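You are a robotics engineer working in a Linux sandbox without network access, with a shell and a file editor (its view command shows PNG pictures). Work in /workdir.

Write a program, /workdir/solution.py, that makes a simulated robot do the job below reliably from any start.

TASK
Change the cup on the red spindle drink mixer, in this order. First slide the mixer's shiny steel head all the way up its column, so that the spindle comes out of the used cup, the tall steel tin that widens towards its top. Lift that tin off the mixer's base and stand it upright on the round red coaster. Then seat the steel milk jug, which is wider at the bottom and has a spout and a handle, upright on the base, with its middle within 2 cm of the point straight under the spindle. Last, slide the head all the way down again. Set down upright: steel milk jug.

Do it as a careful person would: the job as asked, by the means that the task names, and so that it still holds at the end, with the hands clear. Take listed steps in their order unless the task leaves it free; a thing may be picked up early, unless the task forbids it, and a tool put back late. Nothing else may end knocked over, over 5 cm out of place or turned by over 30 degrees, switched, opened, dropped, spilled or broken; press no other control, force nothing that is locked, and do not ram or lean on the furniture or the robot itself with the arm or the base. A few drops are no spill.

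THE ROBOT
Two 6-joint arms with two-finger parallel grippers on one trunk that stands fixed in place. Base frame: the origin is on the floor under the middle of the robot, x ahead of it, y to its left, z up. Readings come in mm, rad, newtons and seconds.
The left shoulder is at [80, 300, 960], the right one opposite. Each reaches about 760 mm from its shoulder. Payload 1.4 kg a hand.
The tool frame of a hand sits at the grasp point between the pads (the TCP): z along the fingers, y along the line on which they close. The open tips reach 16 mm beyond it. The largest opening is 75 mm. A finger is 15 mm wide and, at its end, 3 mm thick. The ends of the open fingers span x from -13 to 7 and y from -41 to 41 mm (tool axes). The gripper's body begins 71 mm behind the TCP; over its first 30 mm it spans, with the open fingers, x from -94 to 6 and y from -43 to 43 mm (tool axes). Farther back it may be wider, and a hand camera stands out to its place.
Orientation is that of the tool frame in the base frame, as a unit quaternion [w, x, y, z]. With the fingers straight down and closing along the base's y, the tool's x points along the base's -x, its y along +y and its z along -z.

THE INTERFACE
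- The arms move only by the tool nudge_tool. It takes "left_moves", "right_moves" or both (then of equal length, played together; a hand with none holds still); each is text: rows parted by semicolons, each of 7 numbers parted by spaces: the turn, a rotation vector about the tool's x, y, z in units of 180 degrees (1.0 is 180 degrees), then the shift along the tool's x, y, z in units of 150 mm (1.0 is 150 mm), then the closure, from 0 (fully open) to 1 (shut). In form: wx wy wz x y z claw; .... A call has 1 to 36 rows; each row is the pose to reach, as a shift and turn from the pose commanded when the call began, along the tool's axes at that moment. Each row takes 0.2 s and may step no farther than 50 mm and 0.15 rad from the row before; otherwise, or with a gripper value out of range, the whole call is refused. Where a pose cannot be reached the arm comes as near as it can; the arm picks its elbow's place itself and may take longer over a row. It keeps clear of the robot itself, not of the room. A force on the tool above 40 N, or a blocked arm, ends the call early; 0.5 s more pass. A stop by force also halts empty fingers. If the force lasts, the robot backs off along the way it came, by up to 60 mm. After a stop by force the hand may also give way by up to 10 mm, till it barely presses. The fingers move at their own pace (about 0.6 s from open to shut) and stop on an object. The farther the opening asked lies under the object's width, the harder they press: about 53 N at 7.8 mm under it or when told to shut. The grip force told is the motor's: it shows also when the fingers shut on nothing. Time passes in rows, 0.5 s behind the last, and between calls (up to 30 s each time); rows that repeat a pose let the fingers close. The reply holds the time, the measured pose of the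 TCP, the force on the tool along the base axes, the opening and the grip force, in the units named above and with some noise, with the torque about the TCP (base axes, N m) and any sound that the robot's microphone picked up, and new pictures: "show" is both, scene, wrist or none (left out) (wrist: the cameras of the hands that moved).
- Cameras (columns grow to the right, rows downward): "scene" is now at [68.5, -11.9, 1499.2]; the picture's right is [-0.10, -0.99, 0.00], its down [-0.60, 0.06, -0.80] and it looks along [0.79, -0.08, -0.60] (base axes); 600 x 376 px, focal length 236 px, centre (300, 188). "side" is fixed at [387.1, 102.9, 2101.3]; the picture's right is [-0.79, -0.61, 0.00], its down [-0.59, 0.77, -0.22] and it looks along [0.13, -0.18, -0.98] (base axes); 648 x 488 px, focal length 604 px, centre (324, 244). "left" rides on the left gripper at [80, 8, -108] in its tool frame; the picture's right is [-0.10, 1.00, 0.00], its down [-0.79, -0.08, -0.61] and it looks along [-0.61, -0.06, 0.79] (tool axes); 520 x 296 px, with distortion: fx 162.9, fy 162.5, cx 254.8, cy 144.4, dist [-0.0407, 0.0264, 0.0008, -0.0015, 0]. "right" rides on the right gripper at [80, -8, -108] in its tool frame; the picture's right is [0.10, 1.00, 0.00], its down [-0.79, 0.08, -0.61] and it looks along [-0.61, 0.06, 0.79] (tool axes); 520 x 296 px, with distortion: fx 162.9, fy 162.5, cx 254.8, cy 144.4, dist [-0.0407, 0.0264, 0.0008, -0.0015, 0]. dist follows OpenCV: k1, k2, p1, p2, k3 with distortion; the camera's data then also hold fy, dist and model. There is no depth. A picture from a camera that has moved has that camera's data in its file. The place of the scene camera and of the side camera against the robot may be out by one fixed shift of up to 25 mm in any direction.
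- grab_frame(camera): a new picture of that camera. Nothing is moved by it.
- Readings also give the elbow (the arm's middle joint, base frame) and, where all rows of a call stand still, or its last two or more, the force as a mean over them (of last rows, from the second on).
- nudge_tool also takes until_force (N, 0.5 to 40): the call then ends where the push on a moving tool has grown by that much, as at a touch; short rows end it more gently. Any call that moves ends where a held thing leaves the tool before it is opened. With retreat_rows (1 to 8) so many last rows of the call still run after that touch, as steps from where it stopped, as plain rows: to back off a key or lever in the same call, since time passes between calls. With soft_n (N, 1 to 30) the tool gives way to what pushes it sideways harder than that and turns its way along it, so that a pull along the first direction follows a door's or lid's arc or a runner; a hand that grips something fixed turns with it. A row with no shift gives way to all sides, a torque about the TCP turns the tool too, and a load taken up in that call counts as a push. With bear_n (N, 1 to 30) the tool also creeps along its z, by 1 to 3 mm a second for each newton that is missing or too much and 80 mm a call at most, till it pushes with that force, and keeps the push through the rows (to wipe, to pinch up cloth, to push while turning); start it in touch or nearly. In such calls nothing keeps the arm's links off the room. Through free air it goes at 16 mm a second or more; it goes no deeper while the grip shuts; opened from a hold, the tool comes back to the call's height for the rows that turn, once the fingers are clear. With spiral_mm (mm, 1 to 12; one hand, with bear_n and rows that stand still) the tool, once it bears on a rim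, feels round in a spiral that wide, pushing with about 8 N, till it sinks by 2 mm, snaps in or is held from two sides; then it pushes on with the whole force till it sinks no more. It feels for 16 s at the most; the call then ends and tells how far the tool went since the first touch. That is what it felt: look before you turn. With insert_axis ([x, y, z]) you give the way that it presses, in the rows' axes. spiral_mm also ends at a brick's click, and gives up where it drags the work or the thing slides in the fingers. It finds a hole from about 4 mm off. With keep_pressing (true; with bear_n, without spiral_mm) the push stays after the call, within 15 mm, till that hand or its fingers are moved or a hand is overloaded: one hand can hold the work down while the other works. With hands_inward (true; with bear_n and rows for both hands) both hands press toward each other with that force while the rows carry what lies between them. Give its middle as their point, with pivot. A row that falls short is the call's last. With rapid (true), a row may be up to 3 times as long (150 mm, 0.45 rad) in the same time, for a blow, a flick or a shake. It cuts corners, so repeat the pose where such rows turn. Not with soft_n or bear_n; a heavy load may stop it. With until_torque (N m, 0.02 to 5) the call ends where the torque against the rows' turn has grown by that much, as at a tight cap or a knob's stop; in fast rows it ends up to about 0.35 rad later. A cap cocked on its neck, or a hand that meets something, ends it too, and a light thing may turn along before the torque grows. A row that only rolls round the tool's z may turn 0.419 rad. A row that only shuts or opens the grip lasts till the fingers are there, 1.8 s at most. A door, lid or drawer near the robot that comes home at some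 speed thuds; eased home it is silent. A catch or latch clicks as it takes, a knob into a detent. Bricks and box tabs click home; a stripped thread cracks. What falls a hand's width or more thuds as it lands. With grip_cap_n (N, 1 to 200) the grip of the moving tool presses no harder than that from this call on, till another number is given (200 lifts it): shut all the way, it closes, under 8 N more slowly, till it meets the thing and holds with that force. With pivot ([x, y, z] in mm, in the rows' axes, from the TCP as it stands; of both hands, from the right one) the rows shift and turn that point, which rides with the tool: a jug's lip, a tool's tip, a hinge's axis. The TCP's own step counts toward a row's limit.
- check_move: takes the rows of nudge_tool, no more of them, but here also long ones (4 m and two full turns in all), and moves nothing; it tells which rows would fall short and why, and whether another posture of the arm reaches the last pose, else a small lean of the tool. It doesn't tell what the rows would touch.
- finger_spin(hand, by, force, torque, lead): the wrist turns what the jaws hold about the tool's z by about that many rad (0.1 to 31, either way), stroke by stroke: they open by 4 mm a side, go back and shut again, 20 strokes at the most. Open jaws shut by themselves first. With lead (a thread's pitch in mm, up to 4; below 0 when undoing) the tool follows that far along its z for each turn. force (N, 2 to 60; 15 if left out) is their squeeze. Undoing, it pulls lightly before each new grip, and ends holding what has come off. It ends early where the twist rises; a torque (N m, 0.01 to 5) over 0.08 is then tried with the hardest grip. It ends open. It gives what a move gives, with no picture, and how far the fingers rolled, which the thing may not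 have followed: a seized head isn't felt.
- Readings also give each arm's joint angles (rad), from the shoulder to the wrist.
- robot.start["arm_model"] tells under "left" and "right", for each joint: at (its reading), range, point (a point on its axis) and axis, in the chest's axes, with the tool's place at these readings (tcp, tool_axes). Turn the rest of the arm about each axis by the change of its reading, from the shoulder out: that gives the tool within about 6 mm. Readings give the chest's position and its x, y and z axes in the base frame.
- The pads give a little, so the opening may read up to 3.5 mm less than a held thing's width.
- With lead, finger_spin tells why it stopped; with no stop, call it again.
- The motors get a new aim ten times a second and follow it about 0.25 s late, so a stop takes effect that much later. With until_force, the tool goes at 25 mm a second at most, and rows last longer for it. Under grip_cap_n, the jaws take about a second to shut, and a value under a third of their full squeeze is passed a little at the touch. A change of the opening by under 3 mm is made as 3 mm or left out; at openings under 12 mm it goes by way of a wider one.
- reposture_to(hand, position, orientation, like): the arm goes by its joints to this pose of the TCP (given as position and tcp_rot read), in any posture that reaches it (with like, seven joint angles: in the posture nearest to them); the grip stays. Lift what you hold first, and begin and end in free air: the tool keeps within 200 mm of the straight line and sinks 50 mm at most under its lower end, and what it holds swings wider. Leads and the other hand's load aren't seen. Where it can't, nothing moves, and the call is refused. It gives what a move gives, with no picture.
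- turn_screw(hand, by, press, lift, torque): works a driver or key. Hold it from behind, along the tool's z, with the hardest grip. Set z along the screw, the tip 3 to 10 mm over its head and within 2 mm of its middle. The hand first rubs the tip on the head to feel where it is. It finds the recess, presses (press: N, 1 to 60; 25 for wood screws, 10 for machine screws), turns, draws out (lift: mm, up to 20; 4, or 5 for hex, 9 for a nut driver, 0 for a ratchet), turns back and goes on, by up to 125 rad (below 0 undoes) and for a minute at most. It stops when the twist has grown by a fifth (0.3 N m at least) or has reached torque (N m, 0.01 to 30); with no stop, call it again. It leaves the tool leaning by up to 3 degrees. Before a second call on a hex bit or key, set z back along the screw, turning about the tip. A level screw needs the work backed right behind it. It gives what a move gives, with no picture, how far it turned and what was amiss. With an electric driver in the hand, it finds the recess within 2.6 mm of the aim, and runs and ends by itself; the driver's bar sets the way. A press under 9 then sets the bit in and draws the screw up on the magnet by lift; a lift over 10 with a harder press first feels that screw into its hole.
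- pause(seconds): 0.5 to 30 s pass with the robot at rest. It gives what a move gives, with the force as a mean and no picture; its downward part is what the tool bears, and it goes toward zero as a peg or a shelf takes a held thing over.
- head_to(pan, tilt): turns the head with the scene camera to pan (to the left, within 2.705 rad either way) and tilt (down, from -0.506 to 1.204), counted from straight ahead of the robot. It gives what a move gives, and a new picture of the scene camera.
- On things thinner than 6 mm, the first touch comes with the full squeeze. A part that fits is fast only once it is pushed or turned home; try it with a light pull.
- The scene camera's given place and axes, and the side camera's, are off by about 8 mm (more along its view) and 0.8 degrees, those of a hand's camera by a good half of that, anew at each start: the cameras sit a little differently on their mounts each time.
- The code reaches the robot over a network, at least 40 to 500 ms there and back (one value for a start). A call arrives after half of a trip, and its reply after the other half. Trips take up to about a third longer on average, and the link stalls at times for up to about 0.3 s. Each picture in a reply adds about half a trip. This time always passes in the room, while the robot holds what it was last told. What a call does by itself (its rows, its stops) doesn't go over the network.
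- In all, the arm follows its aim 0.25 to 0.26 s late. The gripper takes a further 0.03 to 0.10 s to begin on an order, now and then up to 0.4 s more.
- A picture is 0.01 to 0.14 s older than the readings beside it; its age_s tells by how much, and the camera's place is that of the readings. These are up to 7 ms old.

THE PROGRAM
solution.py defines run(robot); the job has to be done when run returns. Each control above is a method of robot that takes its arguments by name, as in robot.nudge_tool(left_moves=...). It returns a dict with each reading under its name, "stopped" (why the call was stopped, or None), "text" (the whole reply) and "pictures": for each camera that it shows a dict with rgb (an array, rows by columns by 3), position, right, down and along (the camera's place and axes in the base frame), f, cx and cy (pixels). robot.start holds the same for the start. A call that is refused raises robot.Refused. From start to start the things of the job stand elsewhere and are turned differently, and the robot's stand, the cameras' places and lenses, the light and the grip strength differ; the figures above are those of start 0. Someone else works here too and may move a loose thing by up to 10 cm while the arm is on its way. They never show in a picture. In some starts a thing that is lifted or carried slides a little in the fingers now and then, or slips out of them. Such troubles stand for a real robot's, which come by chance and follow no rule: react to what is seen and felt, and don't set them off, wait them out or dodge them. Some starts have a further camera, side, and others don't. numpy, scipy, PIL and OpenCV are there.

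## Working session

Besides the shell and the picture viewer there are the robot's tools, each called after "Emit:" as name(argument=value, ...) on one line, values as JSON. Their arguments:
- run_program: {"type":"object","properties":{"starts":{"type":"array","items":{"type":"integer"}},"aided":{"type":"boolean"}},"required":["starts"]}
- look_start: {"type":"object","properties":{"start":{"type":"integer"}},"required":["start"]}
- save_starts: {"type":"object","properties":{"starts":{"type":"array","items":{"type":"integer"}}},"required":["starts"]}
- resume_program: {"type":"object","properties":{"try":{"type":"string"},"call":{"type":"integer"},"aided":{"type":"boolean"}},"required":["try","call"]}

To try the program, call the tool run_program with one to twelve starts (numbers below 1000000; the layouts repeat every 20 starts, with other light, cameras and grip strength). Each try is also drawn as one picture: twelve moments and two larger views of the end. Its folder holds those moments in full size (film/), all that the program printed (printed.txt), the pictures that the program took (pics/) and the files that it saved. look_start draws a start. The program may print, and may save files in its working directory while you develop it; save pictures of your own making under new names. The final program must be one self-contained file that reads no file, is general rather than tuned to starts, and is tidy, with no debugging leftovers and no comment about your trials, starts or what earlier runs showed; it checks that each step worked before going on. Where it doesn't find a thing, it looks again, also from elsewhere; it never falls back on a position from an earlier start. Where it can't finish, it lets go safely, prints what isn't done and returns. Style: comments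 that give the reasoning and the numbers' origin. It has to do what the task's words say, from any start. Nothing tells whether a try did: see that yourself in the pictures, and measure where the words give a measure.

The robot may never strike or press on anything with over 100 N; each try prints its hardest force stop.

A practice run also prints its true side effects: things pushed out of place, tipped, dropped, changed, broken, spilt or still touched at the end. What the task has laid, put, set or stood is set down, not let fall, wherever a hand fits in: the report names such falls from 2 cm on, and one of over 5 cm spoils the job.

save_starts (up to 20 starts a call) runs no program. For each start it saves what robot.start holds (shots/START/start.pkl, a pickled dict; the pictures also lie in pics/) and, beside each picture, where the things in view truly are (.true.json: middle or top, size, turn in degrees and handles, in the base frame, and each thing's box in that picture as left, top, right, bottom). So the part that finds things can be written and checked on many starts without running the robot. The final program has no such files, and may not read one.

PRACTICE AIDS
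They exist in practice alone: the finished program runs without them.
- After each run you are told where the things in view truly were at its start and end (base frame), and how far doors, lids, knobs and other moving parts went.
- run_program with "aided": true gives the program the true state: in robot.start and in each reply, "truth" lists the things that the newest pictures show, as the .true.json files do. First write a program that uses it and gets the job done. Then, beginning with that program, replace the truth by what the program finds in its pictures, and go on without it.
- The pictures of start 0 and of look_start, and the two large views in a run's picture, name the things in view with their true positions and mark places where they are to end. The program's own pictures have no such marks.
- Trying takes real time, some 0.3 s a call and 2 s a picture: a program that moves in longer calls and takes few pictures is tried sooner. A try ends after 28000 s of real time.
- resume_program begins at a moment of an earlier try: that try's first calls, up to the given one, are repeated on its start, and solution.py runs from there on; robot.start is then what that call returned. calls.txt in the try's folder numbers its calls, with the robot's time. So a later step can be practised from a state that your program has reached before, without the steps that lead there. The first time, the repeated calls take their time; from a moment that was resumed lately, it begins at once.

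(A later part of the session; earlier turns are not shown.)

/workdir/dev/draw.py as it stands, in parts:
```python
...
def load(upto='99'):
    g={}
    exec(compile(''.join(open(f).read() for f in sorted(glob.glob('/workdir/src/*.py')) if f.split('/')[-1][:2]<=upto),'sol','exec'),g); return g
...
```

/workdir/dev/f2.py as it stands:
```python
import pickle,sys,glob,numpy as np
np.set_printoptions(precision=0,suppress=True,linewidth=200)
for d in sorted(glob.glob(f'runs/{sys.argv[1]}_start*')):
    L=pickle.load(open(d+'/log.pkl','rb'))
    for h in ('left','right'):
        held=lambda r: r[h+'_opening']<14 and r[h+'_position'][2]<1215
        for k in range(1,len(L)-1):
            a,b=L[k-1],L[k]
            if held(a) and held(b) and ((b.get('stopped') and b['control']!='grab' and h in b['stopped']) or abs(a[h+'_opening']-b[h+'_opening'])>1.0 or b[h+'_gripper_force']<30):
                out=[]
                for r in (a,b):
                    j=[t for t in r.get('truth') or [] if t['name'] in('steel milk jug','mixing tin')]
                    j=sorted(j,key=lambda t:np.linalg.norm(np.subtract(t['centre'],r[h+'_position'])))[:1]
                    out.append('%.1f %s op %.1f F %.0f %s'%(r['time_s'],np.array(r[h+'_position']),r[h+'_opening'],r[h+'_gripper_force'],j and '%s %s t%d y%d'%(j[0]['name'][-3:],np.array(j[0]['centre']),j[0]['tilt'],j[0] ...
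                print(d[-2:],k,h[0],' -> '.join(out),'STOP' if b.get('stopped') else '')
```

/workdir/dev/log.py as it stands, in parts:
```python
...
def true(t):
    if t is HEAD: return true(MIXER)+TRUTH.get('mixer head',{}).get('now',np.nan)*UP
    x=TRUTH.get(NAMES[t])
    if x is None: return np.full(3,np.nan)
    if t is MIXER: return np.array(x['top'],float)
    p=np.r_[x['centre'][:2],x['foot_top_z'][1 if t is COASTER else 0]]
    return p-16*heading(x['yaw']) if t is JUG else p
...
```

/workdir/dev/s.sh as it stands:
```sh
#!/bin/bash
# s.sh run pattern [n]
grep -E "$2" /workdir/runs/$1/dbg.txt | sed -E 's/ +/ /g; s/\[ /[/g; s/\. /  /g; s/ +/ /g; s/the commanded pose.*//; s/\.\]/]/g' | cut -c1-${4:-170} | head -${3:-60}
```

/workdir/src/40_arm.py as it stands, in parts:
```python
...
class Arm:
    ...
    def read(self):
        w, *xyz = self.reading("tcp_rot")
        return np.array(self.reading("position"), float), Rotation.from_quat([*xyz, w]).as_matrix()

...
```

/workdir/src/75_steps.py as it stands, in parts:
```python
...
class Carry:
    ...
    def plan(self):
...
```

```bash
cd /workdir; grep -E '^ *(3[6-9]|4[0-3])' runs/020_start100/calls.txt | cut -c1-260; python3 - <<'E'
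import pickle,numpy as np
L=pickle.load(open('runs/020_start100/log.pkl','rb'))
for i in range(38,43):
    r=L[i]; print(i+1,r['control'],r.get('right_position'),r.get('right_joint angles'),r.get('command',[None])[0]); 
print(L[41]['text'][:1200])
E
dev/s.sh 020_start100 'SURVEY|align' 12 250
```

```text
36 130.7 s grab_frame
37 133.3 s nudge_tool
38 133.4 s grab_frame
39 135.7 s nudge_tool
40 138.4 s nudge_tool
41 139.5 s head_to
42 148.1 s nudge_tool
43 149.3 s nudge_tool
39 nudge_tool [495.0, -183.3, 1131.5] [0.255, -0.007, 0.0, 1.564, 0.527, 1.59, 0.152] [ 492.79400251 -183.74469627 1132.11258562]
40 nudge_tool [299.9, -374.1, 1123.5] [-0.3, -0.405, 0.0, 1.66, 1.19, 1.59, 0.079] [ 299.33102156 -372.82932117 1125.77693055]
41 head_to [299.9, -374.1, 1123.5] [-0.3, -0.405, 0.0, 1.66, 1.19, 1.59, 0.079] None
42 nudge_tool [332.1, -57.0, 1115.8] [0.904, 0.23, 0.0, 1.065, 1.52, 2.192, 1.194] [ 332.1  -57.  1115.8]
43 nudge_tool [332.1, -57.0, 1115.8] [0.904, 0.23, 0.0, 1.065, 1.518, 2.192, 1.194] [ 332.1  -57.  1115.8]
time_s: 148.1
left_position: [307.9, 392.2, 1113.9]
left_tcp_rot: [0.303, -0.182, 0.935, 0.045]
left_contact_force: [0.7, -0.5, -0.3]
left_ft_torque: [0.0, -0.04, 0.0]
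left_opening: 75.1
left_gripper_force: 0.1
left_joint angles: [-0.37, -0.307, 0.0, 1.607, 1.22, 1.553, 0.019]
left_elbow: [4.0, 278.1, 1212.1]
right_position: [332.1, -57.0, 1115.8]
right_tcp_rot: [0.339, 0.185, 0.922, -0.016]
right_contact_force: [-0.7, -4.4, -5.6]
right_ft_torque: [0.09, -0.02, 0.04]
right_opening: 74.8
right_gripper_force: 0.1
right_joint angles: [0.904, 0.23, 0.0, 1.065, 1.52, 2.192, 1.194]
right_elbow: [110.1, -237.0, 1217.0]
right hand out of reach, approached as far as the arm can: row 11 (row 11: joint 4 at its end (1 is at the shoulder); short by 11.0 mm and 0.0 rad)
right joints allow a turn about the tool's z of: [0.698, -0.175]
chest position: [-0.0, 0.0, 960.0]
chest axes: [[1.0, 0.0, 0.0], [0.0, 1.0, 0.0], [0.0, 0.0, 1.0]]
head pan, tilt: [-0.002, 0.681]
 8.6 5 SURVEY frame [-0.8 -9.8 0 ] yaw -0.5 lift 0 tin [673 -150.5] e[3.8 -0.7] jug [515.5 61 ] e[-1.7 -1.2] coaster [617.5 180 ] e[1.3 -1.2] jugyaw 0
 17.1 7 align right shift [-21.5 8.5 5.5] bend [-0.7 5.8 1.4] true shift [-22.4 -1.3 5.5] mount [-5.5 1.5 0.2]
 25.1 9 align right shift [-21 11.5 6.9] bend [-1.2 6 -0.5] true shift [-21.8 1.7 6.9] mount [-5.5 1.5 0.2]
108.5 28 SURVEY frame [-0.8 -9.8 0 ] yaw -0.5 lift 120 tin [669 -149] e[-0.2 0.8] jug [515.5 61 ] e[-1.7 -1.2] coaster [617.5 180 ] e[1.3 -1.2] jugyaw 0
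113.3 30 align left shift [3.2 13.3 2.1] bend [1.5 0.2 -1.3] true shift [3.7 2.3 2.1] mount [0 3.5 -1 ]
124.9 34 align right shift [-19.2 10.1 8 ] bend [-1.4 4.6 1.3] true shift [-20 0.3 8 ] mount [-5.5 1.5 0.2]
130.6 36 align right shift [-20.4 8.8 5.9] bend [-1.2 5.3 1.3] true shift [-21.2 -1 5.9] mount [-5.5 1.5 0.2]
133.3 38 !! TROUBLE in align the right hand's camera doesn't show the tin where it stood
139.5 41 SURVEY frame [-0.8 -9.8 0 ] yaw -0.5 lift 120 tin [659 -122.5] e[3.8 0.3] jug [515.5 61 ] e[-1.7 -1.2] coaster [617.5 180 ] e[1.3 -1.2] jugyaw 0
153.3 45 SURVEY frame [-0.8 -9.8 0 ] yaw -0.5 lift 120 tin [659 -122.5] e[3.8 0.3] jug [515.5 61 ] e[-1.7 -1.2] coaster [617.5 180 ] e[1.3 -1.2] jugyaw 0
167.7 49 SURVEY frame [-0.8 -9.8 0 ] yaw -0.5 lift 120 tin [659 -122.5] e[3.8 0.3] jug [515.5 61 ] e[-1.7 -1.2] coaster [617.5 180 ] e[1.3 -1.2] jugyaw 0
182.2 53 SURVEY frame [-0.8 -9.8 0 ] yaw -0.5 lift 120 tin [659 -122.5] e[3.8 0.3] jug [515.5 61 ] e[-1.7 -1.2] coaster [617.5 180 ] e[1.3 -1.2] jugyaw 0
```

```bash
cd /workdir; dev/s.sh 020_start103 'PLAN|TROUBLE|MOVED|END|let_go|HANG|AIM|!!|HELD|grip|YAW' 200 220 | tail -48
```

```text
144.0 57 AIM [535 -120 900] true goal [535 252 905]
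151.7 63 grip 28.0 28.1 0.0 T[539 -125 898] tilt 4 yaw 12.0 T[578 44 900] tilt 0 yaw 0.0
154.5 64 let_go foot [487.5 -138.1 948.6] op 27.8 trim [0 0 0] T[543 -122 900] tilt 0 yaw 11.0
162.1 69 YAW 18 margin 0.009 T[578 44 900] tilt 0 yaw 0.0
162.1 69 PLAN tin left 1 35 -20.0 None -10.0 spare 6
171.0 71 PLAN tin left 1 35 -30.0 None -10.0 spare 6
195.9 83 grip 0 8.9 52.4 T[546 -126 899] tilt 1 yaw 16.0 T[578 44 900] tilt 0 yaw 0.0
198.0 85 HANG [1 0.2 -2 -0.8 -4.5 0 ] bend [6.8 4 -2.3] handle -31 T[552 -130 918] tilt 6 yaw 21.0
222.9 95 HANG [2.5 -0.5 -2.5 -0.8 -6 0 ] bend [7.1 1 -2.1] handle -9 T[543 257 930] tilt 10 yaw 44.0
226.6 96 HELD shift [0.7 8 2.9] was mid [542.5 261.1 1003.6] T[543 257 930] tilt 10 yaw 44.0
229.3 98 AIM [533.4 256 905 ] true goal [535 252 905]
237.0 104 grip 28.0 28.4 0.1 T[538 260 905] tilt 0 yaw 64.0 T[578 44 900] tilt 0 yaw 0.0
239.9 105 let_go foot [480.2 265.1 958.1] op 28.4 trim [0 0 0] T[538 262 905] tilt 0 yaw 67.0
247.1 110 YAW 12 margin 0.013 T[578 44 900] tilt 0 yaw 0.0
247.1 110 PLAN jug right -1 25 20.0 None 10.0 spare 6
263.6 112 YAW 12 margin 0.020 T[578 44 900] tilt 0 yaw 0.0
263.6 112 PLAN jug right -1 25 20.0 None 10.0 spare 6
281.6 116 YAW 0 margin 0.044 T[578 44 900] tilt 0 yaw 0.0
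294.1 123 grip 0 9.2 52.2 T[538 262 905] tilt 0 yaw 67.0 T[578 45 900] tilt 0 yaw 0.0
296.3 124 !! TROUBLE in pinch the jug has slid to the fingertips
308.6 134 grip 28.0 28.4 0.1 T[538 262 905] tilt 0 yaw 67.0 T[594.5 54.9 900 ] tilt 0 yaw -14.0
311.3 135 let_go foot [551.4 39 952.3] op 28.4 trim [0 0 0] T[594.5 54.9 900 ] tilt 0 yaw -14.0
317.7 138 YAW -11 margin 0.067 T[594.5 54.9 900 ] tilt 0 yaw -14.0
317.7 138 PLAN jug right -1 25 20.0 None 10.0 spare 6
332.2 140 YAW -17 margin 0.065 T[594.5 54.9 900 ] tilt 0 yaw -14.0
332.2 140 PLAN jug right -1 25 20.0 None 10.0 spare 6
348.9 144 YAW -17 margin 0.074 T[594.5 54.9 900 ] tilt 0 yaw -14.0
365.3 154 grip 0 8.4 52.3 T[538 262 905] tilt 0 yaw 67.0 T[604.7 58.3 897 ] tilt 8 yaw -27.0
368.6 157 HANG [9 1.8 -4 0.5 -10 -35.1] bend [1.2 -2.2 -0.5] handle -15 T[610.7 57.9 912 ] tilt 14 yaw -34.0
388.0 166 HANG [9.5 2.2 -4 0.5 -10.5 -38.1] bend [1.9 -1.8 -0.5] handle -28 T[650.5 -239.9 936 ] tilt 14 yaw -44.0
393.9 167 HELD shift [27.4 3.5 -2.3] was mid [653 -237.4 1003.7] T[650.5 -239.9 936 ] tilt 14 yaw -44.0
395.3 168 AIM [662 -238 920] true goal [670 -240 920]
404.0 175 grip 28.0 27.8 0.1 T[538 262 905] tilt 0 yaw 67.0 T[664.2 -250 920 ] tilt 0 yaw -61.0
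406.8 176 let_go foot [610.5 -245.5 963.7] op 27.8 trim [0 0 0] T[664.2 -250 920 ] tilt 0 yaw -61.0
408.9 178 YAW -52 margin 0.042 T[664.2 -250 920 ] tilt 0 yaw -61.0
415.1 181 YAW -64 margin 0.075 T[664.2 -250 920 ] tilt 0 yaw -61.0
415.1 181 PLAN jug right -1 25 -30.0 None 10.0 spare 6
428.5 182 !! TROUBLE in sight the right arm was stopped: out of reach
433.6 185 YAW -64 margin 0.094 T[664.2 -250 920 ] tilt 0 yaw -61.0
433.6 185 PLAN jug right -1 25 -30.0 None 10.0 spare 6
446.1 186 !! TROUBLE in sight the right arm was stopped: out of reach
451.1 189 YAW -64 margin 0.094 T[664.2 -250 920 ] tilt 0 yaw -61.0
451.1 189 PLAN jug right -1 25 -30.0 None 10.0 spare 6
463.6 190 !! TROUBLE in sight the right arm was stopped: out of reach
468.6 193 YAW -64 margin 0.096 T[664.2 -250 920 ] tilt 0 yaw -61.0
468.6 193 PLAN jug right -1 25 -30.0 None 10.0 spare 6
479.5 194 !! TROUBLE in sight the right arm was stopped: out of reach
483.2 196 END tin [3 10] jug axis [-5.8 -10 ] box [2 -24] worst 24.1 head 119.7 cpu 138
```

```bash
cd /workdir; ls dev; cat > dev/p1.py <<'E'
import re,sys,glob,numpy as np
np.set_printoptions(precision=1,suppress=True,linewidth=200)
def nums(s): return np.array([float(x) for x in re.findall(r'-?\d+\.?\d*',s)])
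def T(s):
    return [(nums(a),float(b),float(c)) for a,b,c in re.findall(r'T\[([^\]]*)\] tilt (-?[\d.]+) yaw (-?[\d.]+)',s)]
which=sys.argv[1]
rows=[]
for pat in sys.argv[2:]:
  for d in sorted(glob.glob(f'runs/{pat}_start*')):
    L=open(d+'/dbg.txt').read().split('\n'); plan=None; before=None; g=None
    for l in L:
        if 'PLAN' in l: plan=l.split('PLAN')[1].split()[:5]; g=None
        if not plan or plan[0]!=which: continue
        if ' hover ' in l: before=T(l)[0]
        if ' grip 0 ' in l and before is not None and g is None:
            g=T(l)[1 if which=='jug' else 0]; op=float(l.split('grip 0 ')[1].split()[0]); first=True
        if g is not None and first and ('check_hold' in l or 'TROUBLE' in l):
            first=False
            if 'TROUBLE' in l: print(d,plan,'TROUBLE'); continue
            h=T(l)[0]; op2=float(l.split(' op ')[1].split()[0]); yaw=float(plan[4]); c,s=np.cos(np.radians(yaw)),np.sin(np.radians(yaw)); R=np.array([[c,s,0],[-s,c,0],[0,0,1]])
            dd=R@(g[0]-before[0]); dh=R@(h[0]-before[0])
            rows.append((int(plan[3]),int(plan[2]),f"{d[5:]:14s} {plan[1][0]} side {plan[2]:>2} pitch {plan[3]} yaw {yaw:4.0f} handle {before[2]-yaw:4.0f} x {before[0][0]:4.0f} | op {op:4.1f} d {dd[0]:5.1f} {dd[1]:5.1f} tilt {g[1]:2.0f} dyaw {g[2]-before[2]:4.0f} | op {op2:4.1f} d {dh[0]:5.1f} {dh[1]:5.1f} tilt {h[1]:2.0f} dyaw {h[2]-before[2]:4.0f}"))
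            before=None
for r in sorted(rows): print(r[2])
E
python3 dev/p1.py jug 018 019 020
```

```text
a.png
a1.py
a2.py
a3.py
a4.py
a5.py
a6.py
a7.py
b.png
b1.py
b2.py
b3.py
b4.py
build.sh
c.png
cache.pkl
cache.py
calib.py
calib2.py
cam.py
data.py
draw.py
e1.py
e2.py
e3.py
e4.py
e5.py
e6.py
e7.py
e7a.py
e8.py
f1.py
f2.py
f3.py
f4.py
f5.py
g.py
g1.py
g2.py
g3.py
g4.py
g5.py
g6.py
g7.py
g8.py
h1.py
h2.py
h3.py
h4.py
k1.py
k2.py
k3.py
kin.py
lib0.py
log.py
m0.png
m1.png
m2.png
m3.png
mont.py
r.py
r1.py
s.sh
shifts.pkl
src_ctx2
src_ctx5
src_ctx6
t1.py
t2.py
t3.py
t4.py
t5.py
t6.py
tab.py
view.py
vp.py
y1.py
y2.py
y3.py
z.py
runs/019_start85 ['jug', 'right', '-1', '20', '-20.0'] TROUBLE
018_start76    r side -1 pitch 20 yaw  -20 handle  -31 x  723 | op  8.2 d  -3.2  -3.4 tilt  1 dyaw    6 | op  5.4 d   3.9  -3.5 tilt  4 dyaw   -2
018_start78    r side -1 pitch 20 yaw  -20 handle  -37 x  723 | op  8.2 d  -3.5   6.7 tilt  1 dyaw    9 | op  6.6 d   5.1  -3.8 tilt  3 dyaw    2
018_start79    r side -1 pitch 20 yaw   30 handle  -30 x  606 | op  7.3 d  10.6  -1.8 tilt  6 dyaw   -6 | op  7.3 d   5.2  -3.1 tilt  4 dyaw   -7
020_start111   r side -1 pitch 20 yaw   10 handle  -10 x  554 | op  6.0 d   3.5   2.7 tilt  1 dyaw   -1 | op  5.0 d   6.4   2.0 tilt  4 dyaw   -4
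020_start114   r side -1 pitch 20 yaw   20 handle  -20 x  568 | op  8.2 d   3.4   3.5 tilt  2 dyaw    2 | op  5.0 d  13.1   3.4 tilt  6 dyaw   -6
020_start99    r side -1 pitch 20 yaw   20 handle  -20 x  606 | op  6.1 d  14.8  -1.5 tilt  8 dyaw  -13 | op  6.0 d   8.1  -2.3 tilt  5 dyaw  -13
019_start95    r side  1 pitch 20 yaw  -20 handle  -31 x  665 | op  8.8 d   4.5  -3.6 tilt  1 dyaw    5 | op  8.0 d   7.1  -3.1 tilt  3 dyaw    7
018_start72    r side -1 pitch 25 yaw    0 handle  -39 x  606 | op  8.0 d  -8.3   7.2 tilt  0 dyaw   16 | op  5.6 d  -4.5   5.9 tilt  5 dyaw    9
018_start72    r side -1 pitch 25 yaw   30 handle  -35 x  609 | op  6.6 d  -3.7   3.5 tilt  2 dyaw   10 | op  5.6 d  -4.3   2.8 tilt  2 dyaw    6
018_start73    r side -1 pitch 25 yaw   20 handle  -20 x  625 | op  8.6 d   5.9   1.7 tilt  4 dyaw   -2 | op  5.6 d  12.7   1.9 tilt 10 dyaw  -11
018_start74    r side -1 pitch 25 yaw   20 handle  -20 x  568 | op  8.0 d  27.3   5.2 tilt 13 dyaw  -19 | op  7.4 d  25.2   2.0 tilt 13 dyaw  -20
018_start75    r side -1 pitch 25 yaw   30 handle  -30 x  599 | op  8.1 d  -4.0   0.6 tilt  1 dyaw    9 | op  5.6 d  -1.5  -0.6 tilt  4 dyaw    1
018_start76    r side -1 pitch 25 yaw   30 handle  -30 x  603 | op  8.2 d  -2.0  -3.6 tilt  1 dyaw    4 | op  5.8 d   1.9  -4.8 tilt  4 dyaw   -3
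018_start77    r side -1 pitch 25 yaw   30 handle  -30 x  585 | op 10.3 d   8.8  -2.9 tilt  2 dyaw   -7 | op  7.6 d  16.7  -4.0 tilt  8 dyaw  -14
018_start78    r side -1 pitch 25 yaw   30 handle  -30 x  608 | op 10.9 d   4.4  -2.4 tilt  3 dyaw   -4 | op  8.2 d  10.6  -4.0 tilt  7 dyaw  -10
018_start80    r side -1 pitch 25 yaw   30 handle  -30 x  518 | op  8.2 d  -2.3  -0.3 tilt  1 dyaw    5 | op  5.6 d   4.3  -0.6 tilt  5 dyaw   -2
018_start81    r side -1 pitch 25 yaw   30 handle  -30 x  551 | op  7.0 d  10.7  -5.7 tilt  5 dyaw   -5 | op  6.6 d   8.1  -6.2 tilt  4 dyaw   -6
018_start82    r side -1 pitch 25 yaw   30 handle  -30 x  535 | op  4.8 d   0.7  -2.7 tilt  3 dyaw    0 | op  4.6 d   2.5  -3.7 tilt  2 dyaw    0
018_start83    r side -1 pitch 25 yaw   30 handle  -30 x  578 | op  6.8 d  16.6   4.8 tilt  4 dyaw  -20 | op  5.8 d  18.7   3.6 tilt  5 dyaw  -24
019_start84    r side -1 pitch 25 yaw   30 handle  -30 x  515 | op  8.7 d  -2.3   0.0 tilt  1 dyaw    4 | op  6.2 d   4.7  -1.8 tilt  5 dyaw   -3
019_start85    r side -1 pitch 25 yaw    0 handle  -33 x  614 | op  7.2 d  22.5   5.9 tilt 11 dyaw  -19 | op  6.0 d  26.2   4.4 tilt 14 dyaw  -22
019_start85    r side -1 pitch 25 yaw   30 handle  -30 x  587 | op  9.6 d  -0.4  -2.8 tilt  0 dyaw    2 | op  6.4 d   6.3  -3.2 tilt  5 dyaw   -5
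019_start85    r side -1 pitch 25 yaw  -10 handle  -34 x  654 | op  7.2 d   1.8   2.5 tilt  1 dyaw   -1 | op  6.4 d   2.0   1.6 tilt  1 dyaw   -1
019_start85    r side -1 pitch 25 yaw  -20 handle  -32 x  671 | op  7.2 d   1.5  -0.3 tilt  0 dyaw   -1 | op  6.8 d   1.2  -1.2 tilt  1 dyaw   -3
019_start86    r side -1 pitch 25 yaw   10 handle  -36 x  667 | op  7.2 d   7.6  -4.9 tilt  3 dyaw   -2 | op  6.7 d   9.7  -5.0 tilt  5 dyaw   -3
019_start86    r side -1 pitch 25 yaw   20 handle  -20 x  548 | op  7.8 d   1.1  -5.7 tilt  1 dyaw    0 | op  5.2 d  11.8  -6.2 tilt  8 dyaw   -8
019_start87    r side -1 pitch 25 yaw   20 handle  -20 x  599 | op  6.1 d  20.1   1.1 tilt 11 dyaw  -14 | op  6.1 d  14.0  -1.0 tilt 10 dyaw  -14
019_start88    r side -1 pitch 25 yaw   20 handle  -20 x  604 | op  8.1 d  12.9   4.8 tilt  2 dyaw  -14 | op  7.0 d  15.7   3.2 tilt  3 dyaw  -16
019_start89    r side -1 pitch 25 yaw   30 handle  -30 x  561 | op  7.6 d  -3.9   6.7 tilt  2 dyaw   11 | op  5.8 d   1.0   3.6 tilt  6 dyaw    5
019_start90    r side -1 pitch 25 yaw   30 handle  -30 x  585 | op  8.6 d  -3.3   5.9 tilt  2 dyaw    9 | op  5.5 d   6.2   6.8 tilt  9 dyaw    0
019_start93    r side -1 pitch 25 yaw   10 handle  -10 x  625 | op  8.7 d  13.5   5.8 tilt  6 dyaw  -11 | op  5.5 d  22.5   6.7 tilt 13 dyaw  -20
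019_start93    r side -1 pitch 25 yaw   20 handle  -72 x  660 | op  8.5 d   9.7   5.0 tilt  3 dyaw  -14 | op  5.3 d  16.7   5.5 tilt 11 dyaw  -23
019_start95    r side -1 pitch 25 yaw   20 handle  -20 x  599 | op  8.8 d   8.5  -3.6 tilt  4 dyaw   -9 | op  6.6 d   9.2  -5.4 tilt  7 dyaw  -15
019_start95    r side -1 pitch 25 yaw   20 handle  -49 x  613 | op  8.8 d  13.3  -1.2 tilt  5 dyaw   -6 | op  7.0 d  11.0  -3.7 tilt  7 dyaw  -10
020_start101   r side -1 pitch 25 yaw   30 handle  -30 x  515 | op  8.9 d  14.4  -0.1 tilt  9 dyaw  -15 | op  5.5 d  19.0   0.0 tilt 16 dyaw  -24
020_start102   r side -1 pitch 25 yaw   20 handle  -20 x  535 | op  9.0 d   0.9  -3.5 tilt  1 dyaw    0 | op  7.7 d   4.6  -4.8 tilt  4 dyaw   -4
020_start103   r side -1 pitch 25 yaw   20 handle  -20 x  578 | op  9.2 d   0.3   0.9 tilt  0 dyaw    0 | op  2.4 d   7.5   1.6 tilt  2 dyaw  -15
020_start103   r side -1 pitch 25 yaw   20 handle  -34 x  594 | op  8.4 d  10.7  -0.3 tilt  8 dyaw  -13 | op  5.7 d  16.2  -2.7 tilt 14 dyaw  -20
020_start112   r side -1 pitch 25 yaw   20 handle  -20 x  531 | op  8.7 d   7.1  -4.3 tilt  4 dyaw   -5 | op  5.8 d  12.8  -4.0 tilt 10 dyaw  -13
020_start112   r side -1 pitch 25 yaw  -10 handle  -29 x  620 | op 10.3 d   1.3   4.3 tilt  0 dyaw    0 | op  6.8 d   9.6   5.1 tilt  5 dyaw   -7
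020_start113   r side -1 pitch 25 yaw   10 handle  -10 x  625 | op  6.6 d   5.8   3.7 tilt  2 dyaw   -6 | op  6.3 d   5.7   2.8 tilt  1 dyaw   -6
020_start96    r side -1 pitch 25 yaw   20 handle  -20 x  603 | op  8.8 d  -0.3  -0.9 tilt  1 dyaw    0 | op  5.4 d  13.4  -1.9 tilt 11 dyaw  -10
020_start97    r side -1 pitch 25 yaw   10 handle  -10 x  585 | op  7.7 d   4.2   0.6 tilt  3 dyaw   -1 | op  6.6 d   6.9  -1.4 tilt  5 dyaw   -3
020_start98    r side -1 pitch 25 yaw   10 handle  -10 x  608 | op  8.2 d   3.2   1.2 tilt  2 dyaw    1 | op  6.6 d   7.0  -0.4 tilt  5 dyaw   -3
019_start85    r side  1 pitch 25 yaw  -20 handle  -16 x  677 | op  8.4 d  -0.7   0.5 tilt  1 dyaw   -3 | op  6.0 d   7.0  -0.3 tilt  8 dyaw    3
```

```bash
cd /workdir; dev/s.sh 020_start101 'PLAN|TROUBLE|MOVED|END|let_go|HANG|AIM|!!|HELD|grip|YAW|check_hold|align|hover' 300 200 | tail -44 | cut -c1-190
```

```text
213.9 96 check_hold foot [671 237.6 906.2] op 7.8 trim [-1.9 3.1 8.1] T[667 238 906] tilt 1 yaw 45.0
214.9 97 check_hold foot [673.3 238.5 904.3] op 7.8 trim [-1.9 3.1 8.1] T[669 238 905] tilt 1 yaw 45.0
216.0 98 check_hold foot [675.6 238.7 904.3] op 7.8 trim [-1.9 3.1 8.1] T[670 238 904] tilt 2 yaw 45.0
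218.7 100 grip 28.0 27.8 0.0 T[673 236 905] tilt 0 yaw 47.0 T[515 51 900] tilt 0 yaw 0.0
221.3 101 let_go foot [618.3 246.4 945.5] op 27.8 trim [0 0 0] T[673 236 905] tilt 0 yaw 47.0
228.6 106 YAW 0 margin 0.068 T[515 51 900] tilt 0 yaw 0.0
228.6 106 PLAN jug right -1 25 30.0 None 10.0 spare 6
241.5 108 YAW 0 margin 0.089 T[515 51 900] tilt 0 yaw 0.0
241.5 108 align right shift [1.8 -18.6 -0 ] bend [-3.8 -0.6 1 ] true shift [11.8 -9.1 -0 ] mount [-6.2 -3.5 8.8]
241.5 108 PLAN jug right -1 25 30.0 None 10.0 spare 6
256.4 110 align right shift [-7.1 -23.5 -1 ] bend [-3.2 -1.1 0.4] true shift [5.6 -12.4 -1 ] mount [-6.2 -3.5 8.8]
260.2 112 YAW 6 margin 0.086 T[515 51 900] tilt 0 yaw 0.0
260.2 112 align right shift [5.8 -14.2 -7 ] bend [-3.6 -0.5 1.1] true shift [15.8 -4.7 -7 ] mount [-6.2 -3.5 8.8]
263.3 114 align right shift [4.5 -14.9 -5.2] bend [-3.8 -0.9 0.8] true shift [14.5 -5.4 -5.2] mount [-6.2 -3.5 8.8]
263.3 114 hover foot [450.6 22.2 976.7] op 74.7 trim [0 0 0] T[515 51 900] tilt 0 yaw 0.0
275.6 122 grip 0 8.9 56.0 T[673 236 905] tilt 0 yaw 47.0 T[527.5 58.1 897 ] tilt 9 yaw -15.0
280.0 125 check_hold foot [517.1 51.4 915.4] op 5.5 trim [0.1 2.1 5.3] T[531.4 60.5 899 ] tilt 16 yaw -24.0
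280.0 126 HANG [4.5 1 -6 2 -10.5 -34 ] bend [-4.1 -0.5 -0.3] handle -5 T[531.4 60.5 899 ] tilt 16 yaw -24.0
288.3 127 check_hold foot [624 -39.2 946.2] op 5.5 trim [0.1 2.1 5.3] T[620.3 -39.1 938 ] tilt 17 yaw -43.0
293.6 130 check_hold foot [639.2 -144 938.3] op 5.2 trim [-1.8 -0 10.3] T[636.7 -143.7 933 ] tilt 20 yaw -45.0
298.2 133 check_hold foot [662.2 -187.1 940.4] op 5.2 trim [3.5 -0.1 1.9] T[658.7 -188.7 938 ] tilt 21 yaw -45.0
299.4 135 HANG [7 1.8 -5.5 1.2 -10.5 -37 ] bend [-3.2 -0.9 -1 ] handle -27 T[659.7 -188.7 938 ] tilt 21 yaw -45.0
304.8 136 HELD shift [-4.6 -28.5 -0 ] was mid [656.8 -189.8 1004.9] T[659.7 -189.7 938 ] tilt 21 yaw -45.0
307.2 138 check_hold foot [663.4 -187.9 932.1] op 5.2 trim [1.4 -0.8 -3.8] T[658.5 -194.9 928 ] tilt 20 yaw -44.0
307.2 138 AIM [662 -188.2 920 ] true goal [670 -190 920]
308.2 139 check_hold foot [661.5 -188.4 926 ] op 5.2 trim [1.4 -0.8 -3.8] T[657.5 -194.9 922 ] tilt 20 yaw -44.0
309.3 140 check_hold foot [662.8 -189.5 922.7] op 5.2 trim [1.4 -0.8 -3.8] T[657.5 -195.9 919 ] tilt 20 yaw -44.0
310.3 141 check_hold foot [662.7 -189.2 920.2] op 5.2 trim [1.4 -0.8 -3.8] T[657.5 -196.9 917 ] tilt 20 yaw -44.0
311.4 142 check_hold foot [663.5 -188.9 916.3] op 5.2 trim [1.4 -0.8 -3.8] T[658.5 -196.9 913 ] tilt 21 yaw -44.0
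312.5 143 check_hold foot [667 -189 916.7] op 5.2 trim [1.4 -0.8 -3.8] T[660.5 -195.9 912 ] tilt 22 yaw -44.0
315.2 145 grip 28.0 28.1 0.6 T[673 236 905] tilt 0 yaw 47.0 T[674.2 -207.5 917 ] tilt 10 yaw -65.0
317.8 146 !! MOVED steel milk jug [0 -4 -8] yaw -69.0 tilt 0 L [-396 594.2 126.8] R [-86.8 -19.7 89.1]
317.8 146 let_go foot [613 -197.2 959.6] op 28.1 trim [0 0 0] T[675.3 -211.1 920 ] tilt 0 yaw -69.0
319.7 148 align right shift [-4.7 -22.3 1.6] bend [-3.6 -1.7 0.8] true shift [7.9 -11.3 1.6] mount [-6.2 -3.5 8.8]
319.7 148 YAW -57 margin 0.030 T[675.3 -211.1 920 ] tilt 0 yaw -69.0
326.1 151 YAW -75 margin 0.065 T[675.3 -211.1 920 ] tilt 0 yaw -69.0
326.1 151 !! TROUBLE in plan no arm has a clear way for the jug
353.5 152 YAW -75 margin 0.088 T[675.3 -211.1 920 ] tilt 0 yaw -69.0
353.5 152 !! TROUBLE in plan no arm has a clear way for the jug
380.5 153 YAW -75 margin 0.086 T[675.3 -211.1 920 ] tilt 0 yaw -69.0
380.5 153 !! TROUBLE in plan no arm has a clear way for the jug
406.6 154 YAW -75 margin 0.090 T[675.3 -211.1 920 ] tilt 0 yaw -69.0
406.6 154 !! TROUBLE in plan no arm has a clear way for the jug
406.6 154 END tin [0 -2] jug axis [5.3 -21.1] box [11 -36] worst 37.6 head 119.6 cpu 181
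```

```bash
cd /workdir; cat src/30_shapes.py; python3 - <<'E'
import json,glob
f=sorted(glob.glob('shots/*/pics/*scene*.true.json'))[0]
for t in json.load(open(f)) if isinstance(json.load(open(f)),list) else json.load(open(f))['things']:
    if 'jug' in t['name'] or 'tin' in t['name']: print(t)
E
```

```text
class Shape:
    """A thing known by its outline. Sizes are in mm, measured in pictures against known places."""

    red = False

    def __init__(self, name):
        self.name = name

    def outline(self, eye):
        """Points, tangents and weights of the outline, for eyes (rows) in the thing's own axes."""
        raise NotImplementedError

    def fit(self, view, places, turns, blur=0):
        """How well the outline lies on the picture's edges, for each place and rotation matrix.

        A whole outline weighs about 100. Chance edges give up to 0.1, so that
        is taken off; what is hidden or off the picture counts for nothing.
        """
        turns = np.broadcast_to(turns, (len(places), 3, 3))
        scores = []
        for k in range(0, len(places), 4000):  # in batches, to bound the memory
            place, back = places[k:k + 4000], turns[k:k + 4000].swapaxes(1, 2)
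            points, tangents, weights = self.outline(np.einsum("nij,nj->ni", back, view.eye - place))
            match, seen = view.match(points @ back + place[:, None], tangents @ back, blur, self.red)
            scores.append(((match - 0.1 * seen) * weights).sum(-1) / 100)
        return np.concatenate(scores)


def joined(eye, *parts):
    """One outline from parts, each (points, tangents, the part's weight in all)."""
    points = [np.broadcast_to(p, (len(eye),) + p.shape[-2:]) for p, _, _ in parts]
    tangents = [np.broadcast_to(t, p.shape) for p, (_, t, _) in zip(points, parts)]
    weights = [np.broadcast_to(w / p.shape[1], p.shape[:2]) for p, (_, _, w) in zip(points, parts)]
    return np.concatenate(points, 1), np.concatenate(tangents, 1), np.concatenate(weights, 1)


def facing(eye, radius):
    """The eyes' bearing from an upright axis, and half the arc that they see of a circle round it."""
    distance = np.hypot(eye[:, 0:1], eye[:, 1:2])
    half = np.degrees(np.arccos(np.clip(radius / distance, -0.95, 0.95)))
    return np.degrees(np.arctan2(eye[:, 1:2], eye[:, 0:1])), half


def flanks(eye, low, high, weight):
    """The two sides of an upright cone between two (radius, height)."""
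    slope = (high[0] - low[0]) / (high[1] - low[1])
    toward, half = facing(eye, low[0] + slope * (eye[:, 2:] - low[1]))
    radius, z = np.linspace(low, high, 18)[1:-1].T[..., None]
    return [(radius * out + z * UP, out * slope + UP, weight / 2)
            for out in (heading(toward - half), heading(toward + half))]


def wire(corners, weight, count=16):
    """Points along a bent line."""
    corners = np.asarray(corners, float)
    at = np.linspace(0, len(corners) - 1, count + 2)[1:-1]
    steps = np.diff(corners, axis=0)[at.astype(int)]
    return corners[at.astype(int)] + steps * (at % 1)[:, None], unit(steps), weight


def tube(eye, line, radius):
    """The two sides of a round bar along a line (points, tangents, weight)."""
    points, tangents, weight = line
    aside = radius * unit(np.cross(points - eye[:, None], tangents))
    return [(points + aside, tangents, weight / 2), (points - aside, tangents, weight / 2)]


class Vessel(Shape):
    """An open cone; it is placed by the middle of its foot."""

    def __init__(self, name, foot, rim, height, weight):
        super().__init__(name)
        self.foot, self.rim, self.height, self.weight = foot, rim, height, weight
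        self.reach = max(foot, rim)

    def radius(self, z):
        return self.foot + (self.rim - self.foot) * z / self.height

    def lip(self, around):
        return self.rim * heading(around) + self.height * UP

    def hull(self):
        around = np.arange(0, 360, 20)
        return np.vstack([self.lip(around), self.foot * heading(around)])

    def parts(self, eye, flank_weight=40):
        toward, half = facing(eye, self.radius(eye[:, 2:]))
        # From below the rim its far half is hidden; the near half then counts twice.
        around = toward + np.where(eye[:, 2:] > self.height, 180.0, half) * (np.arange(40) - 19.5) / 20
        foot = toward + half * np.linspace(-0.9, 0.9, 16)
        return [(self.lip(around), self.lip(around + 1) - self.lip(around - 1), 100 - 1.5 * flank_weight),
                (self.foot * heading(foot), heading(foot + 90), flank_weight / 2),
                *flanks(eye, (self.foot, 0), (self.rim, self.height), flank_weight)]

    def outline(self, eye):
        return joined(eye, *self.parts(eye))


class Jug(Vessel):
    """Its handle, a bent strap, points along its own x; its spout the other way."""

    HANDLE = np.array([(37, 0, 97), (56, 0, 96), (71, 0, 84), (75, 0, 72), (67, 0, 47), (57, 0, 38), (43, 0, 29)])
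    STRAP, SPOUT, SPOUT_ARC = 10.0, 10.0, 48.0
    MIDDLE = 16.0  # from the body's axis to the middle of the whole, handle included

    def __init__(self, name, **sizes):
        super().__init__(name, **sizes)
        self.body = Vessel(name, **sizes)  # to search with while its yaw is unknown

    def lip(self, around):
        out = self.rim + self.SPOUT * np.maximum(1 - np.abs(wrap(around - 180)) / self.SPOUT_ARC, 0) ** 2
        return out[..., None] * heading(around) + self.height * UP

    def outline(self, eye):
        points, tangents, _ = wire(self.HANDLE, 0)
        points = np.vstack([points + (0, self.STRAP, 0), points - (0, self.STRAP, 0)])
        # The handle counts only against the background: before the body, mirror images mimic it.
        sight = eye[:, None] - points
        along = -(points[:, :2] * sight[..., :2]).sum(-1) / flat(sight) ** 2
        low, high = ((z - points[:, 2]) / (sight[..., 2] + 1e-6) for z in (0, self.height))
        nearest = points + np.clip(along, np.minimum(low, high), np.maximum(low, high))[..., None] * sight
        clear = flat(nearest) > self.radius(nearest[..., 2]) + 2
        # The flanks mirror the counter and often vanish against it, so they count for less.
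        return joined(eye, *self.parts(eye, 28), (points, np.tile(tangents, (2, 1)), 25 * clear))


class Coaster(Shape):
    """Placed by the middle of its top. A light ring parts its red into a disc and a border."""

    red = True
    RADIUS, THICK = 50.0, 5.0
    RED_RADII = 38.5, 47.5

    def outline(self, eye):
        around = np.arange(0, 360, 10)
        return joined(eye, *[(r * heading(around), heading(around + 90), 50) for r in self.RED_RADII])


class Mixer(Shape):
    """The red base and column, placed by the seat: the base's top under the spindle."""

    red = True
    BASE = (-70, 138), (-79, 79), (-20, 0)
    COLUMN = (80, 132), (-32, 32), (-8, 237)
    ROUND = 8.5

    def outline(self, eye):
        parts = []
        for box in (self.BASE, self.COLUMN):
            box = np.array(box) + (self.ROUND, -self.ROUND)
            for axis, i, j in grid(range(3), (0, 1), (0, 1)).astype(int):
                along, a, b = np.roll(np.eye(3), -axis, 0)
                ends = box[axis][:, None] * along + (a @ box[:, i]) * a + (b @ box[:, j]) * b
                points, _, length = wire(ends, np.ptp(box[axis]) / 13, 8)
                # An edge is on the outline where the eye sees just one of its two faces.
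                one, two = ((eye - points[0]) @ face > 0 for face in (a * (2 * i - 1), b * (2 * j - 1)))
                way = (one.astype(float) - two)[:, None, None] * (2 * i - 1) * (2 * j - 1) * along
                if way.any():
                    out = np.cross(way, eye[:, None] - points)
                    out /= np.linalg.norm(out, axis=-1, keepdims=True) + 1e-9
                    parts.append((points + self.ROUND * out, way, length * (one != two)[:, None]))
        return joined(eye, *parts)


class Head(Shape):
    """The mixer's steel head with its handle, placed by the seat plus its lift."""

    PROFILE = [(22, 240), (44, 262), (44, 342), (20, 365)]  # radius and height
    BAR = np.array([-70.0, 0.0, 300.0])
    BAR_HALF = 30
    TIP, AGITATOR = 46.0, 13.0  # the spindle's end: its height and its radius
    TRAVEL = 120.0

    def outline(self, eye):
        parts = []
        for low, high in zip(self.PROFILE, self.PROFILE[1:]):
            parts += flanks(eye, low, high, np.hypot(*np.subtract(high, low)) / 2)
        bar = wire([self.BAR - (0, self.BAR_HALF, 0), self.BAR + (0, self.BAR_HALF, 0)], 30)
        return joined(eye, *parts, *tube(eye, bar, 6))


class Fingers(Shape):
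    """The wide open fingers as their own hand's camera sees them, in tool axes."""

    BACK = np.array([(7, 39.9, 14), (7, 42.6, -5), (7, 49.2, -25), (7, 59.3, -48)])
    TOP = np.array([(-6.8, 37.5, 12), (-15.3, 37.5, 2), (-27.3, 37.5, -15), (-37.7, 37.5, -32)])

    def outline(self, eye):
        return joined(eye, *[wire(edge * (1, side, 1), 25, 24) for edge in (self.BACK, self.TOP) for side in (-1, 1)])


def sight_axes(view, point):
    """Axes along the line of sight, across it and up: a picture is least sure along the first."""
    along = unit(point - view.eye)
    across = unit(np.cross(UP, along))
    return np.array([along, across, np.cross(along, across)])


def climb(score, start, steps, rounds=4):
    """The best parameters near start: a pattern search that halves its steps."""
    best, steps = np.array(start, float), np.array(steps, float)
    pattern = grid(*[(0, -1, 1) if step else (0,) for step in steps])
    for _ in range(rounds):
        for _ in range(12):
            values = score(best + pattern * steps)
            k = int(np.argmax(values))
            best = best + pattern[k] * steps
            if k == 0:
                break
        steps = steps / 2
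    return best, float(values[k])


def search(score, guesses, steps, blur=1.5, starts=6):
    """The best parameters and their score: the guesses are ranked on blurred edges, then refined."""
    order = np.argsort(-score(guesses, blur))
    picks = []
    for k in order[:300]:
        if len(picks) < starts and all((np.abs(guesses[k] - p) > 2.5 * np.array(steps)).any() for p in picks):
            picks.append(guesses[k])
    return max((climb(lambda x: score(x, 0), pick, steps, 3) for pick in picks), key=lambda found: found[1])
{'name': 'mixing tin', 'centre': [670.0, -140.0, 985.0], 'size': [88.0, 84.0, 130.0], 'yaw': 0.0, 'tilt': 0, 'foot_top_z': [920.0, 1050.0], 'box': [302, 173, 329, 216]}
{'name': 'steel milk jug', 'centre': [534.0, 72.0, 955.0], 'size': [125.0, 86.0, 110.0], 'yaw': 0.0, 'tilt': 0, 'foot_top_z': [900.0, 1010.0], 'handles': [[595.0, 72.0, 970.0]], 'box': [236, 216, 268, 266]}
```

```bash
cd /workdir; python3 dev/p1.py tin 019 020 | cut -c1-150; python3 dev/f2.py 020_start97 2>&1 | tail -20; cat dev/build.sh
```

```text
020_start101   r side -1 pitch 20 yaw    0 handle    0 x  670 | op  5.9 d  -1.0   0.0 tilt  2 dyaw    4 | op  4.8 d   4.0   0.0 tilt  4 dyaw    0
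020_start114   r side -1 pitch 20 yaw    0 handle    0 x  720 | op  7.7 d  -3.0   2.0 tilt  3 dyaw   10 | op  7.7 d  -4.0  -1.0 tilt  2 dyaw    9
019_start84    l side  1 pitch 20 yaw  -50 handle   86 x  630 | op  7.8 d   7.4   4.2 tilt  3 dyaw    6 | op  7.8 d   6.8   3.4 tilt  3 dyaw    6
020_start111   r side  1 pitch 20 yaw   10 handle  -10 x  720 | op  7.9 d  -4.9   0.9 tilt  2 dyaw   -8 | op  7.9 d -13.1   0.3 tilt  2 dyaw   -8
019_start84    r side -1 pitch 25 yaw    0 handle    0 x  670 | op  7.8 d  -4.0  -1.0 tilt  2 dyaw    9 | op  7.8 d  -4.0  -4.0 tilt  1 dyaw    9
019_start86    r side -1 pitch 25 yaw   10 handle  -10 x  670 | op  6.7 d   4.2  -4.8 tilt  2 dyaw   -2 | op  6.4 d   5.2  -5.0 tilt  2 dyaw   -3
019_start88    r side -1 pitch 25 yaw   10 handle  -10 x  670 | op  7.8 d  11.4   1.0 tilt  5 dyaw   -8 | op  7.8 d   8.2   0.6 tilt  4 dyaw   -8
019_start92    r side -1 pitch 25 yaw   10 handle  -10 x  620 | op  7.2 d   5.6  -3.0 tilt  0 dyaw   -7 | op  1.9 d  12.6  -3.2 tilt  6 dyaw  -26
020_start103   r side -1 pitch 25 yaw    0 handle    0 x  670 | op  9.2 d  -2.0  -3.0 tilt  2 dyaw    5 | op  8.9 d  -4.0  -5.0 tilt  0 dyaw    5
020_start113   r side -1 pitch 25 yaw    0 handle    0 x  670 | op  8.2 d  -2.0  -3.0 tilt  2 dyaw    7 | op  8.2 d  -1.0  -5.0 tilt  1 dyaw    7
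020_start97    r side -1 pitch 25 yaw   10 handle  -10 x  620 | op  7.7 d   0.3  -4.1 tilt  2 dyaw    3 | op  6.6 d   6.9  -1.2 tilt  5 dyaw   -2
020_start98    r side -1 pitch 25 yaw    0 handle    0 x  720 | op  8.8 d  -3.0  -1.0 tilt  2 dyaw    8 | op  8.6 d  -3.0  -2.0 tilt  1 dyaw    8
020_start99    r side -1 pitch 25 yaw   20 handle  -20 x  670 | op  7.9 d  -0.1  -3.2 tilt  2 dyaw    1 | op  7.9 d  -3.8  -1.8 tilt  2 dyaw    1
019_start93    r side  1 pitch 25 yaw    0 handle    0 x  670 | op  8.7 d   8.0   7.0 tilt  3 dyaw    3 | op  6.5 d  19.0   5.0 tilt  9 dyaw   13
019_start95    r side  1 pitch 25 yaw    0 handle    0 x  670 | op  9.4 d  -2.0   0.0 tilt  1 dyaw   -6 | op  9.4 d  -1.0   1.0 tilt  1 dyaw   -6
020_start101   l side  1 pitch 25 yaw  -30 handle   59 x  655 | op  7.8 d  -1.0   1.7 tilt  2 dyaw   -3 | op  7.8 d  -1.4   0.4 tilt  2 dyaw   -3
020_start111   l side  1 pitch 25 yaw  -20 handle   43 x  588 | op  7.7 d  -0.7   1.9 tilt  1 dyaw   -3 | op  6.0 d  12.9   2.6 tilt  7 dyaw    5
020_start112   r side  1 pitch 25 yaw   10 handle  -10 x  620 | op  7.6 d  -2.6   2.5 tilt  2 dyaw   -6 | op  7.6 d  -1.4   3.3 tilt  2 dyaw   -6
020_start114   l side  1 pitch 25 yaw  -30 handle   47 x  590 | op  8.8 d  -0.5   0.9 tilt  2 dyaw   -1 | op  7.3 d   7.9   2.3 tilt  5 dyaw    4
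020_start96    l side  1 pitch 25 yaw  -30 handle   36 x  574 | op  8.5 d  -0.1   2.2 tilt  1 dyaw   -2 | op  8.5 d  -2.0   3.5 tilt  1 dyaw   -1
020_start96    r side  1 pitch 25 yaw   10 handle  -10 x  720 | op  8.2 d  -4.3  -1.3 tilt  2 dyaw   -8 | op  8.2 d  -4.1  -0.3 tilt  1 dyaw   -8
019_start87    r side -1 pitch 35 yaw    0 handle    0 x  670 | op 10.4 d  -1.0  -7.0 tilt  2 dyaw    2 | op 10.1 d  -5.0  -8.0 tilt  2 dyaw    2
020_start102   r side -1 pitch 35 yaw   10 handle  -10 x  620 | op  9.0 d  -0.5  -3.0 tilt  1 dyaw    2 | op  8.8 d  -0.7  -3.9 tilt  2 dyaw    2
019_start85    l side  1 pitch 35 yaw  -30 handle   45 x  539 | op  7.6 d  -5.3  -0.8 tilt  2 dyaw   -9 | op  7.6 d  -6.8   1.8 tilt  1 dyaw   -8
019_start85    r side  1 pitch 35 yaw   20 handle  -19 x  673 | op  8.0 d   2.0   2.5 tilt  2 dyaw    1 | op  8.0 d   2.3   3.4 tilt  1 dyaw    1
019_start89    l side  1 pitch 35 yaw  -30 handle   68 x  555 | op  7.2 d   5.6   4.4 tilt  0 dyaw    5 | op  7.2 d   4.1   7.0 tilt  1 dyaw    5
019_start89    r side  1 pitch 35 yaw   10 handle  -10 x  670 | op  8.6 d  -5.4   4.0 tilt  4 dyaw   -2 | op  8.5 d  -5.7   8.1 tilt  4 dyaw   -2
019_start90    r side  1 pitch 35 yaw    0 handle    0 x  670 | op  8.6 d  -7.0   1.0 tilt  3 dyaw   -9 | op  8.6 d  -8.0   3.0 tilt  3 dyaw   -9
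020_start103   l side  1 pitch 35 yaw  -30 handle   41 x  543 | op  8.9 d   4.6  -2.0 tilt  1 dyaw    5 | op  7.6 d  11.8  -2.4 tilt  6 dyaw   10
020_start98    l side  1 pitch 35 yaw  -20 handle   66 x  573 | op  7.4 d  -1.6   1.5 tilt  2 dyaw   -3 | op  7.4 d  -1.6   1.5 tilt  2 dyaw   -4
019_start86    l side  1 pitch 45 yaw  -20 handle   47 x  523 | op  7.2 d   6.6   2.4 tilt  2 dyaw   10 | op  7.2 d   5.0   3.9 tilt  2 dyaw   10
019_start87    l side  1 pitch 45 yaw  -30 handle   58 x  524 | op  5.8 d   4.2  -3.3 tilt  2 dyaw    6 | op  5.8 d   3.7  -2.5 tilt  2 dyaw    6
019_start88    l side  1 pitch 45 yaw  -20 handle   26 x  525 | op  5.9 d   3.1   3.2 tilt  3 dyaw    1 | op  5.9 d   1.1   5.7 tilt  2 dyaw    1
019_start90    l side  1 pitch 45 yaw  -30 handle   55 x  533 | op  3.6 d  -7.2   0.5 tilt  2 dyaw  -15 | op  3.6 d  -8.7   3.1 tilt  1 dyaw  -15
019_start93    l side  1 pitch 45 yaw  -30 handle   73 x  523 | op  5.5 d   4.7   3.9 tilt  0 dyaw    3 | op  5.5 d   4.6   6.1 tilt  1 dyaw    4
019_start95    l side  1 pitch 45 yaw  -10 handle   43 x  525 | op  4.5 d  -4.9  -0.9 tilt  3 dyaw  -11 | op  4.5 d  -5.1   0.1 tilt  2 dyaw  -12
020_start113   l side  1 pitch 45 yaw  -30 handle   67 x  526 | op  5.3 d   0.7   2.7 tilt  2 dyaw    0 | op  5.3 d  -0.6   3.1 tilt  2 dyaw    0
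020_start99    l side  1 pitch 45 yaw  -30 handle   41 x  540 | op  6.3 d   0.2   3.6 tilt  0 dyaw    2 | op  6.3 d   2.3   6.0 tilt  1 dyaw    3
#!/bin/bash
# build.sh [extra files]
cd /workdir; cat src/*.py "$@" > solution.py; python3 -m py_compile solution.py
```

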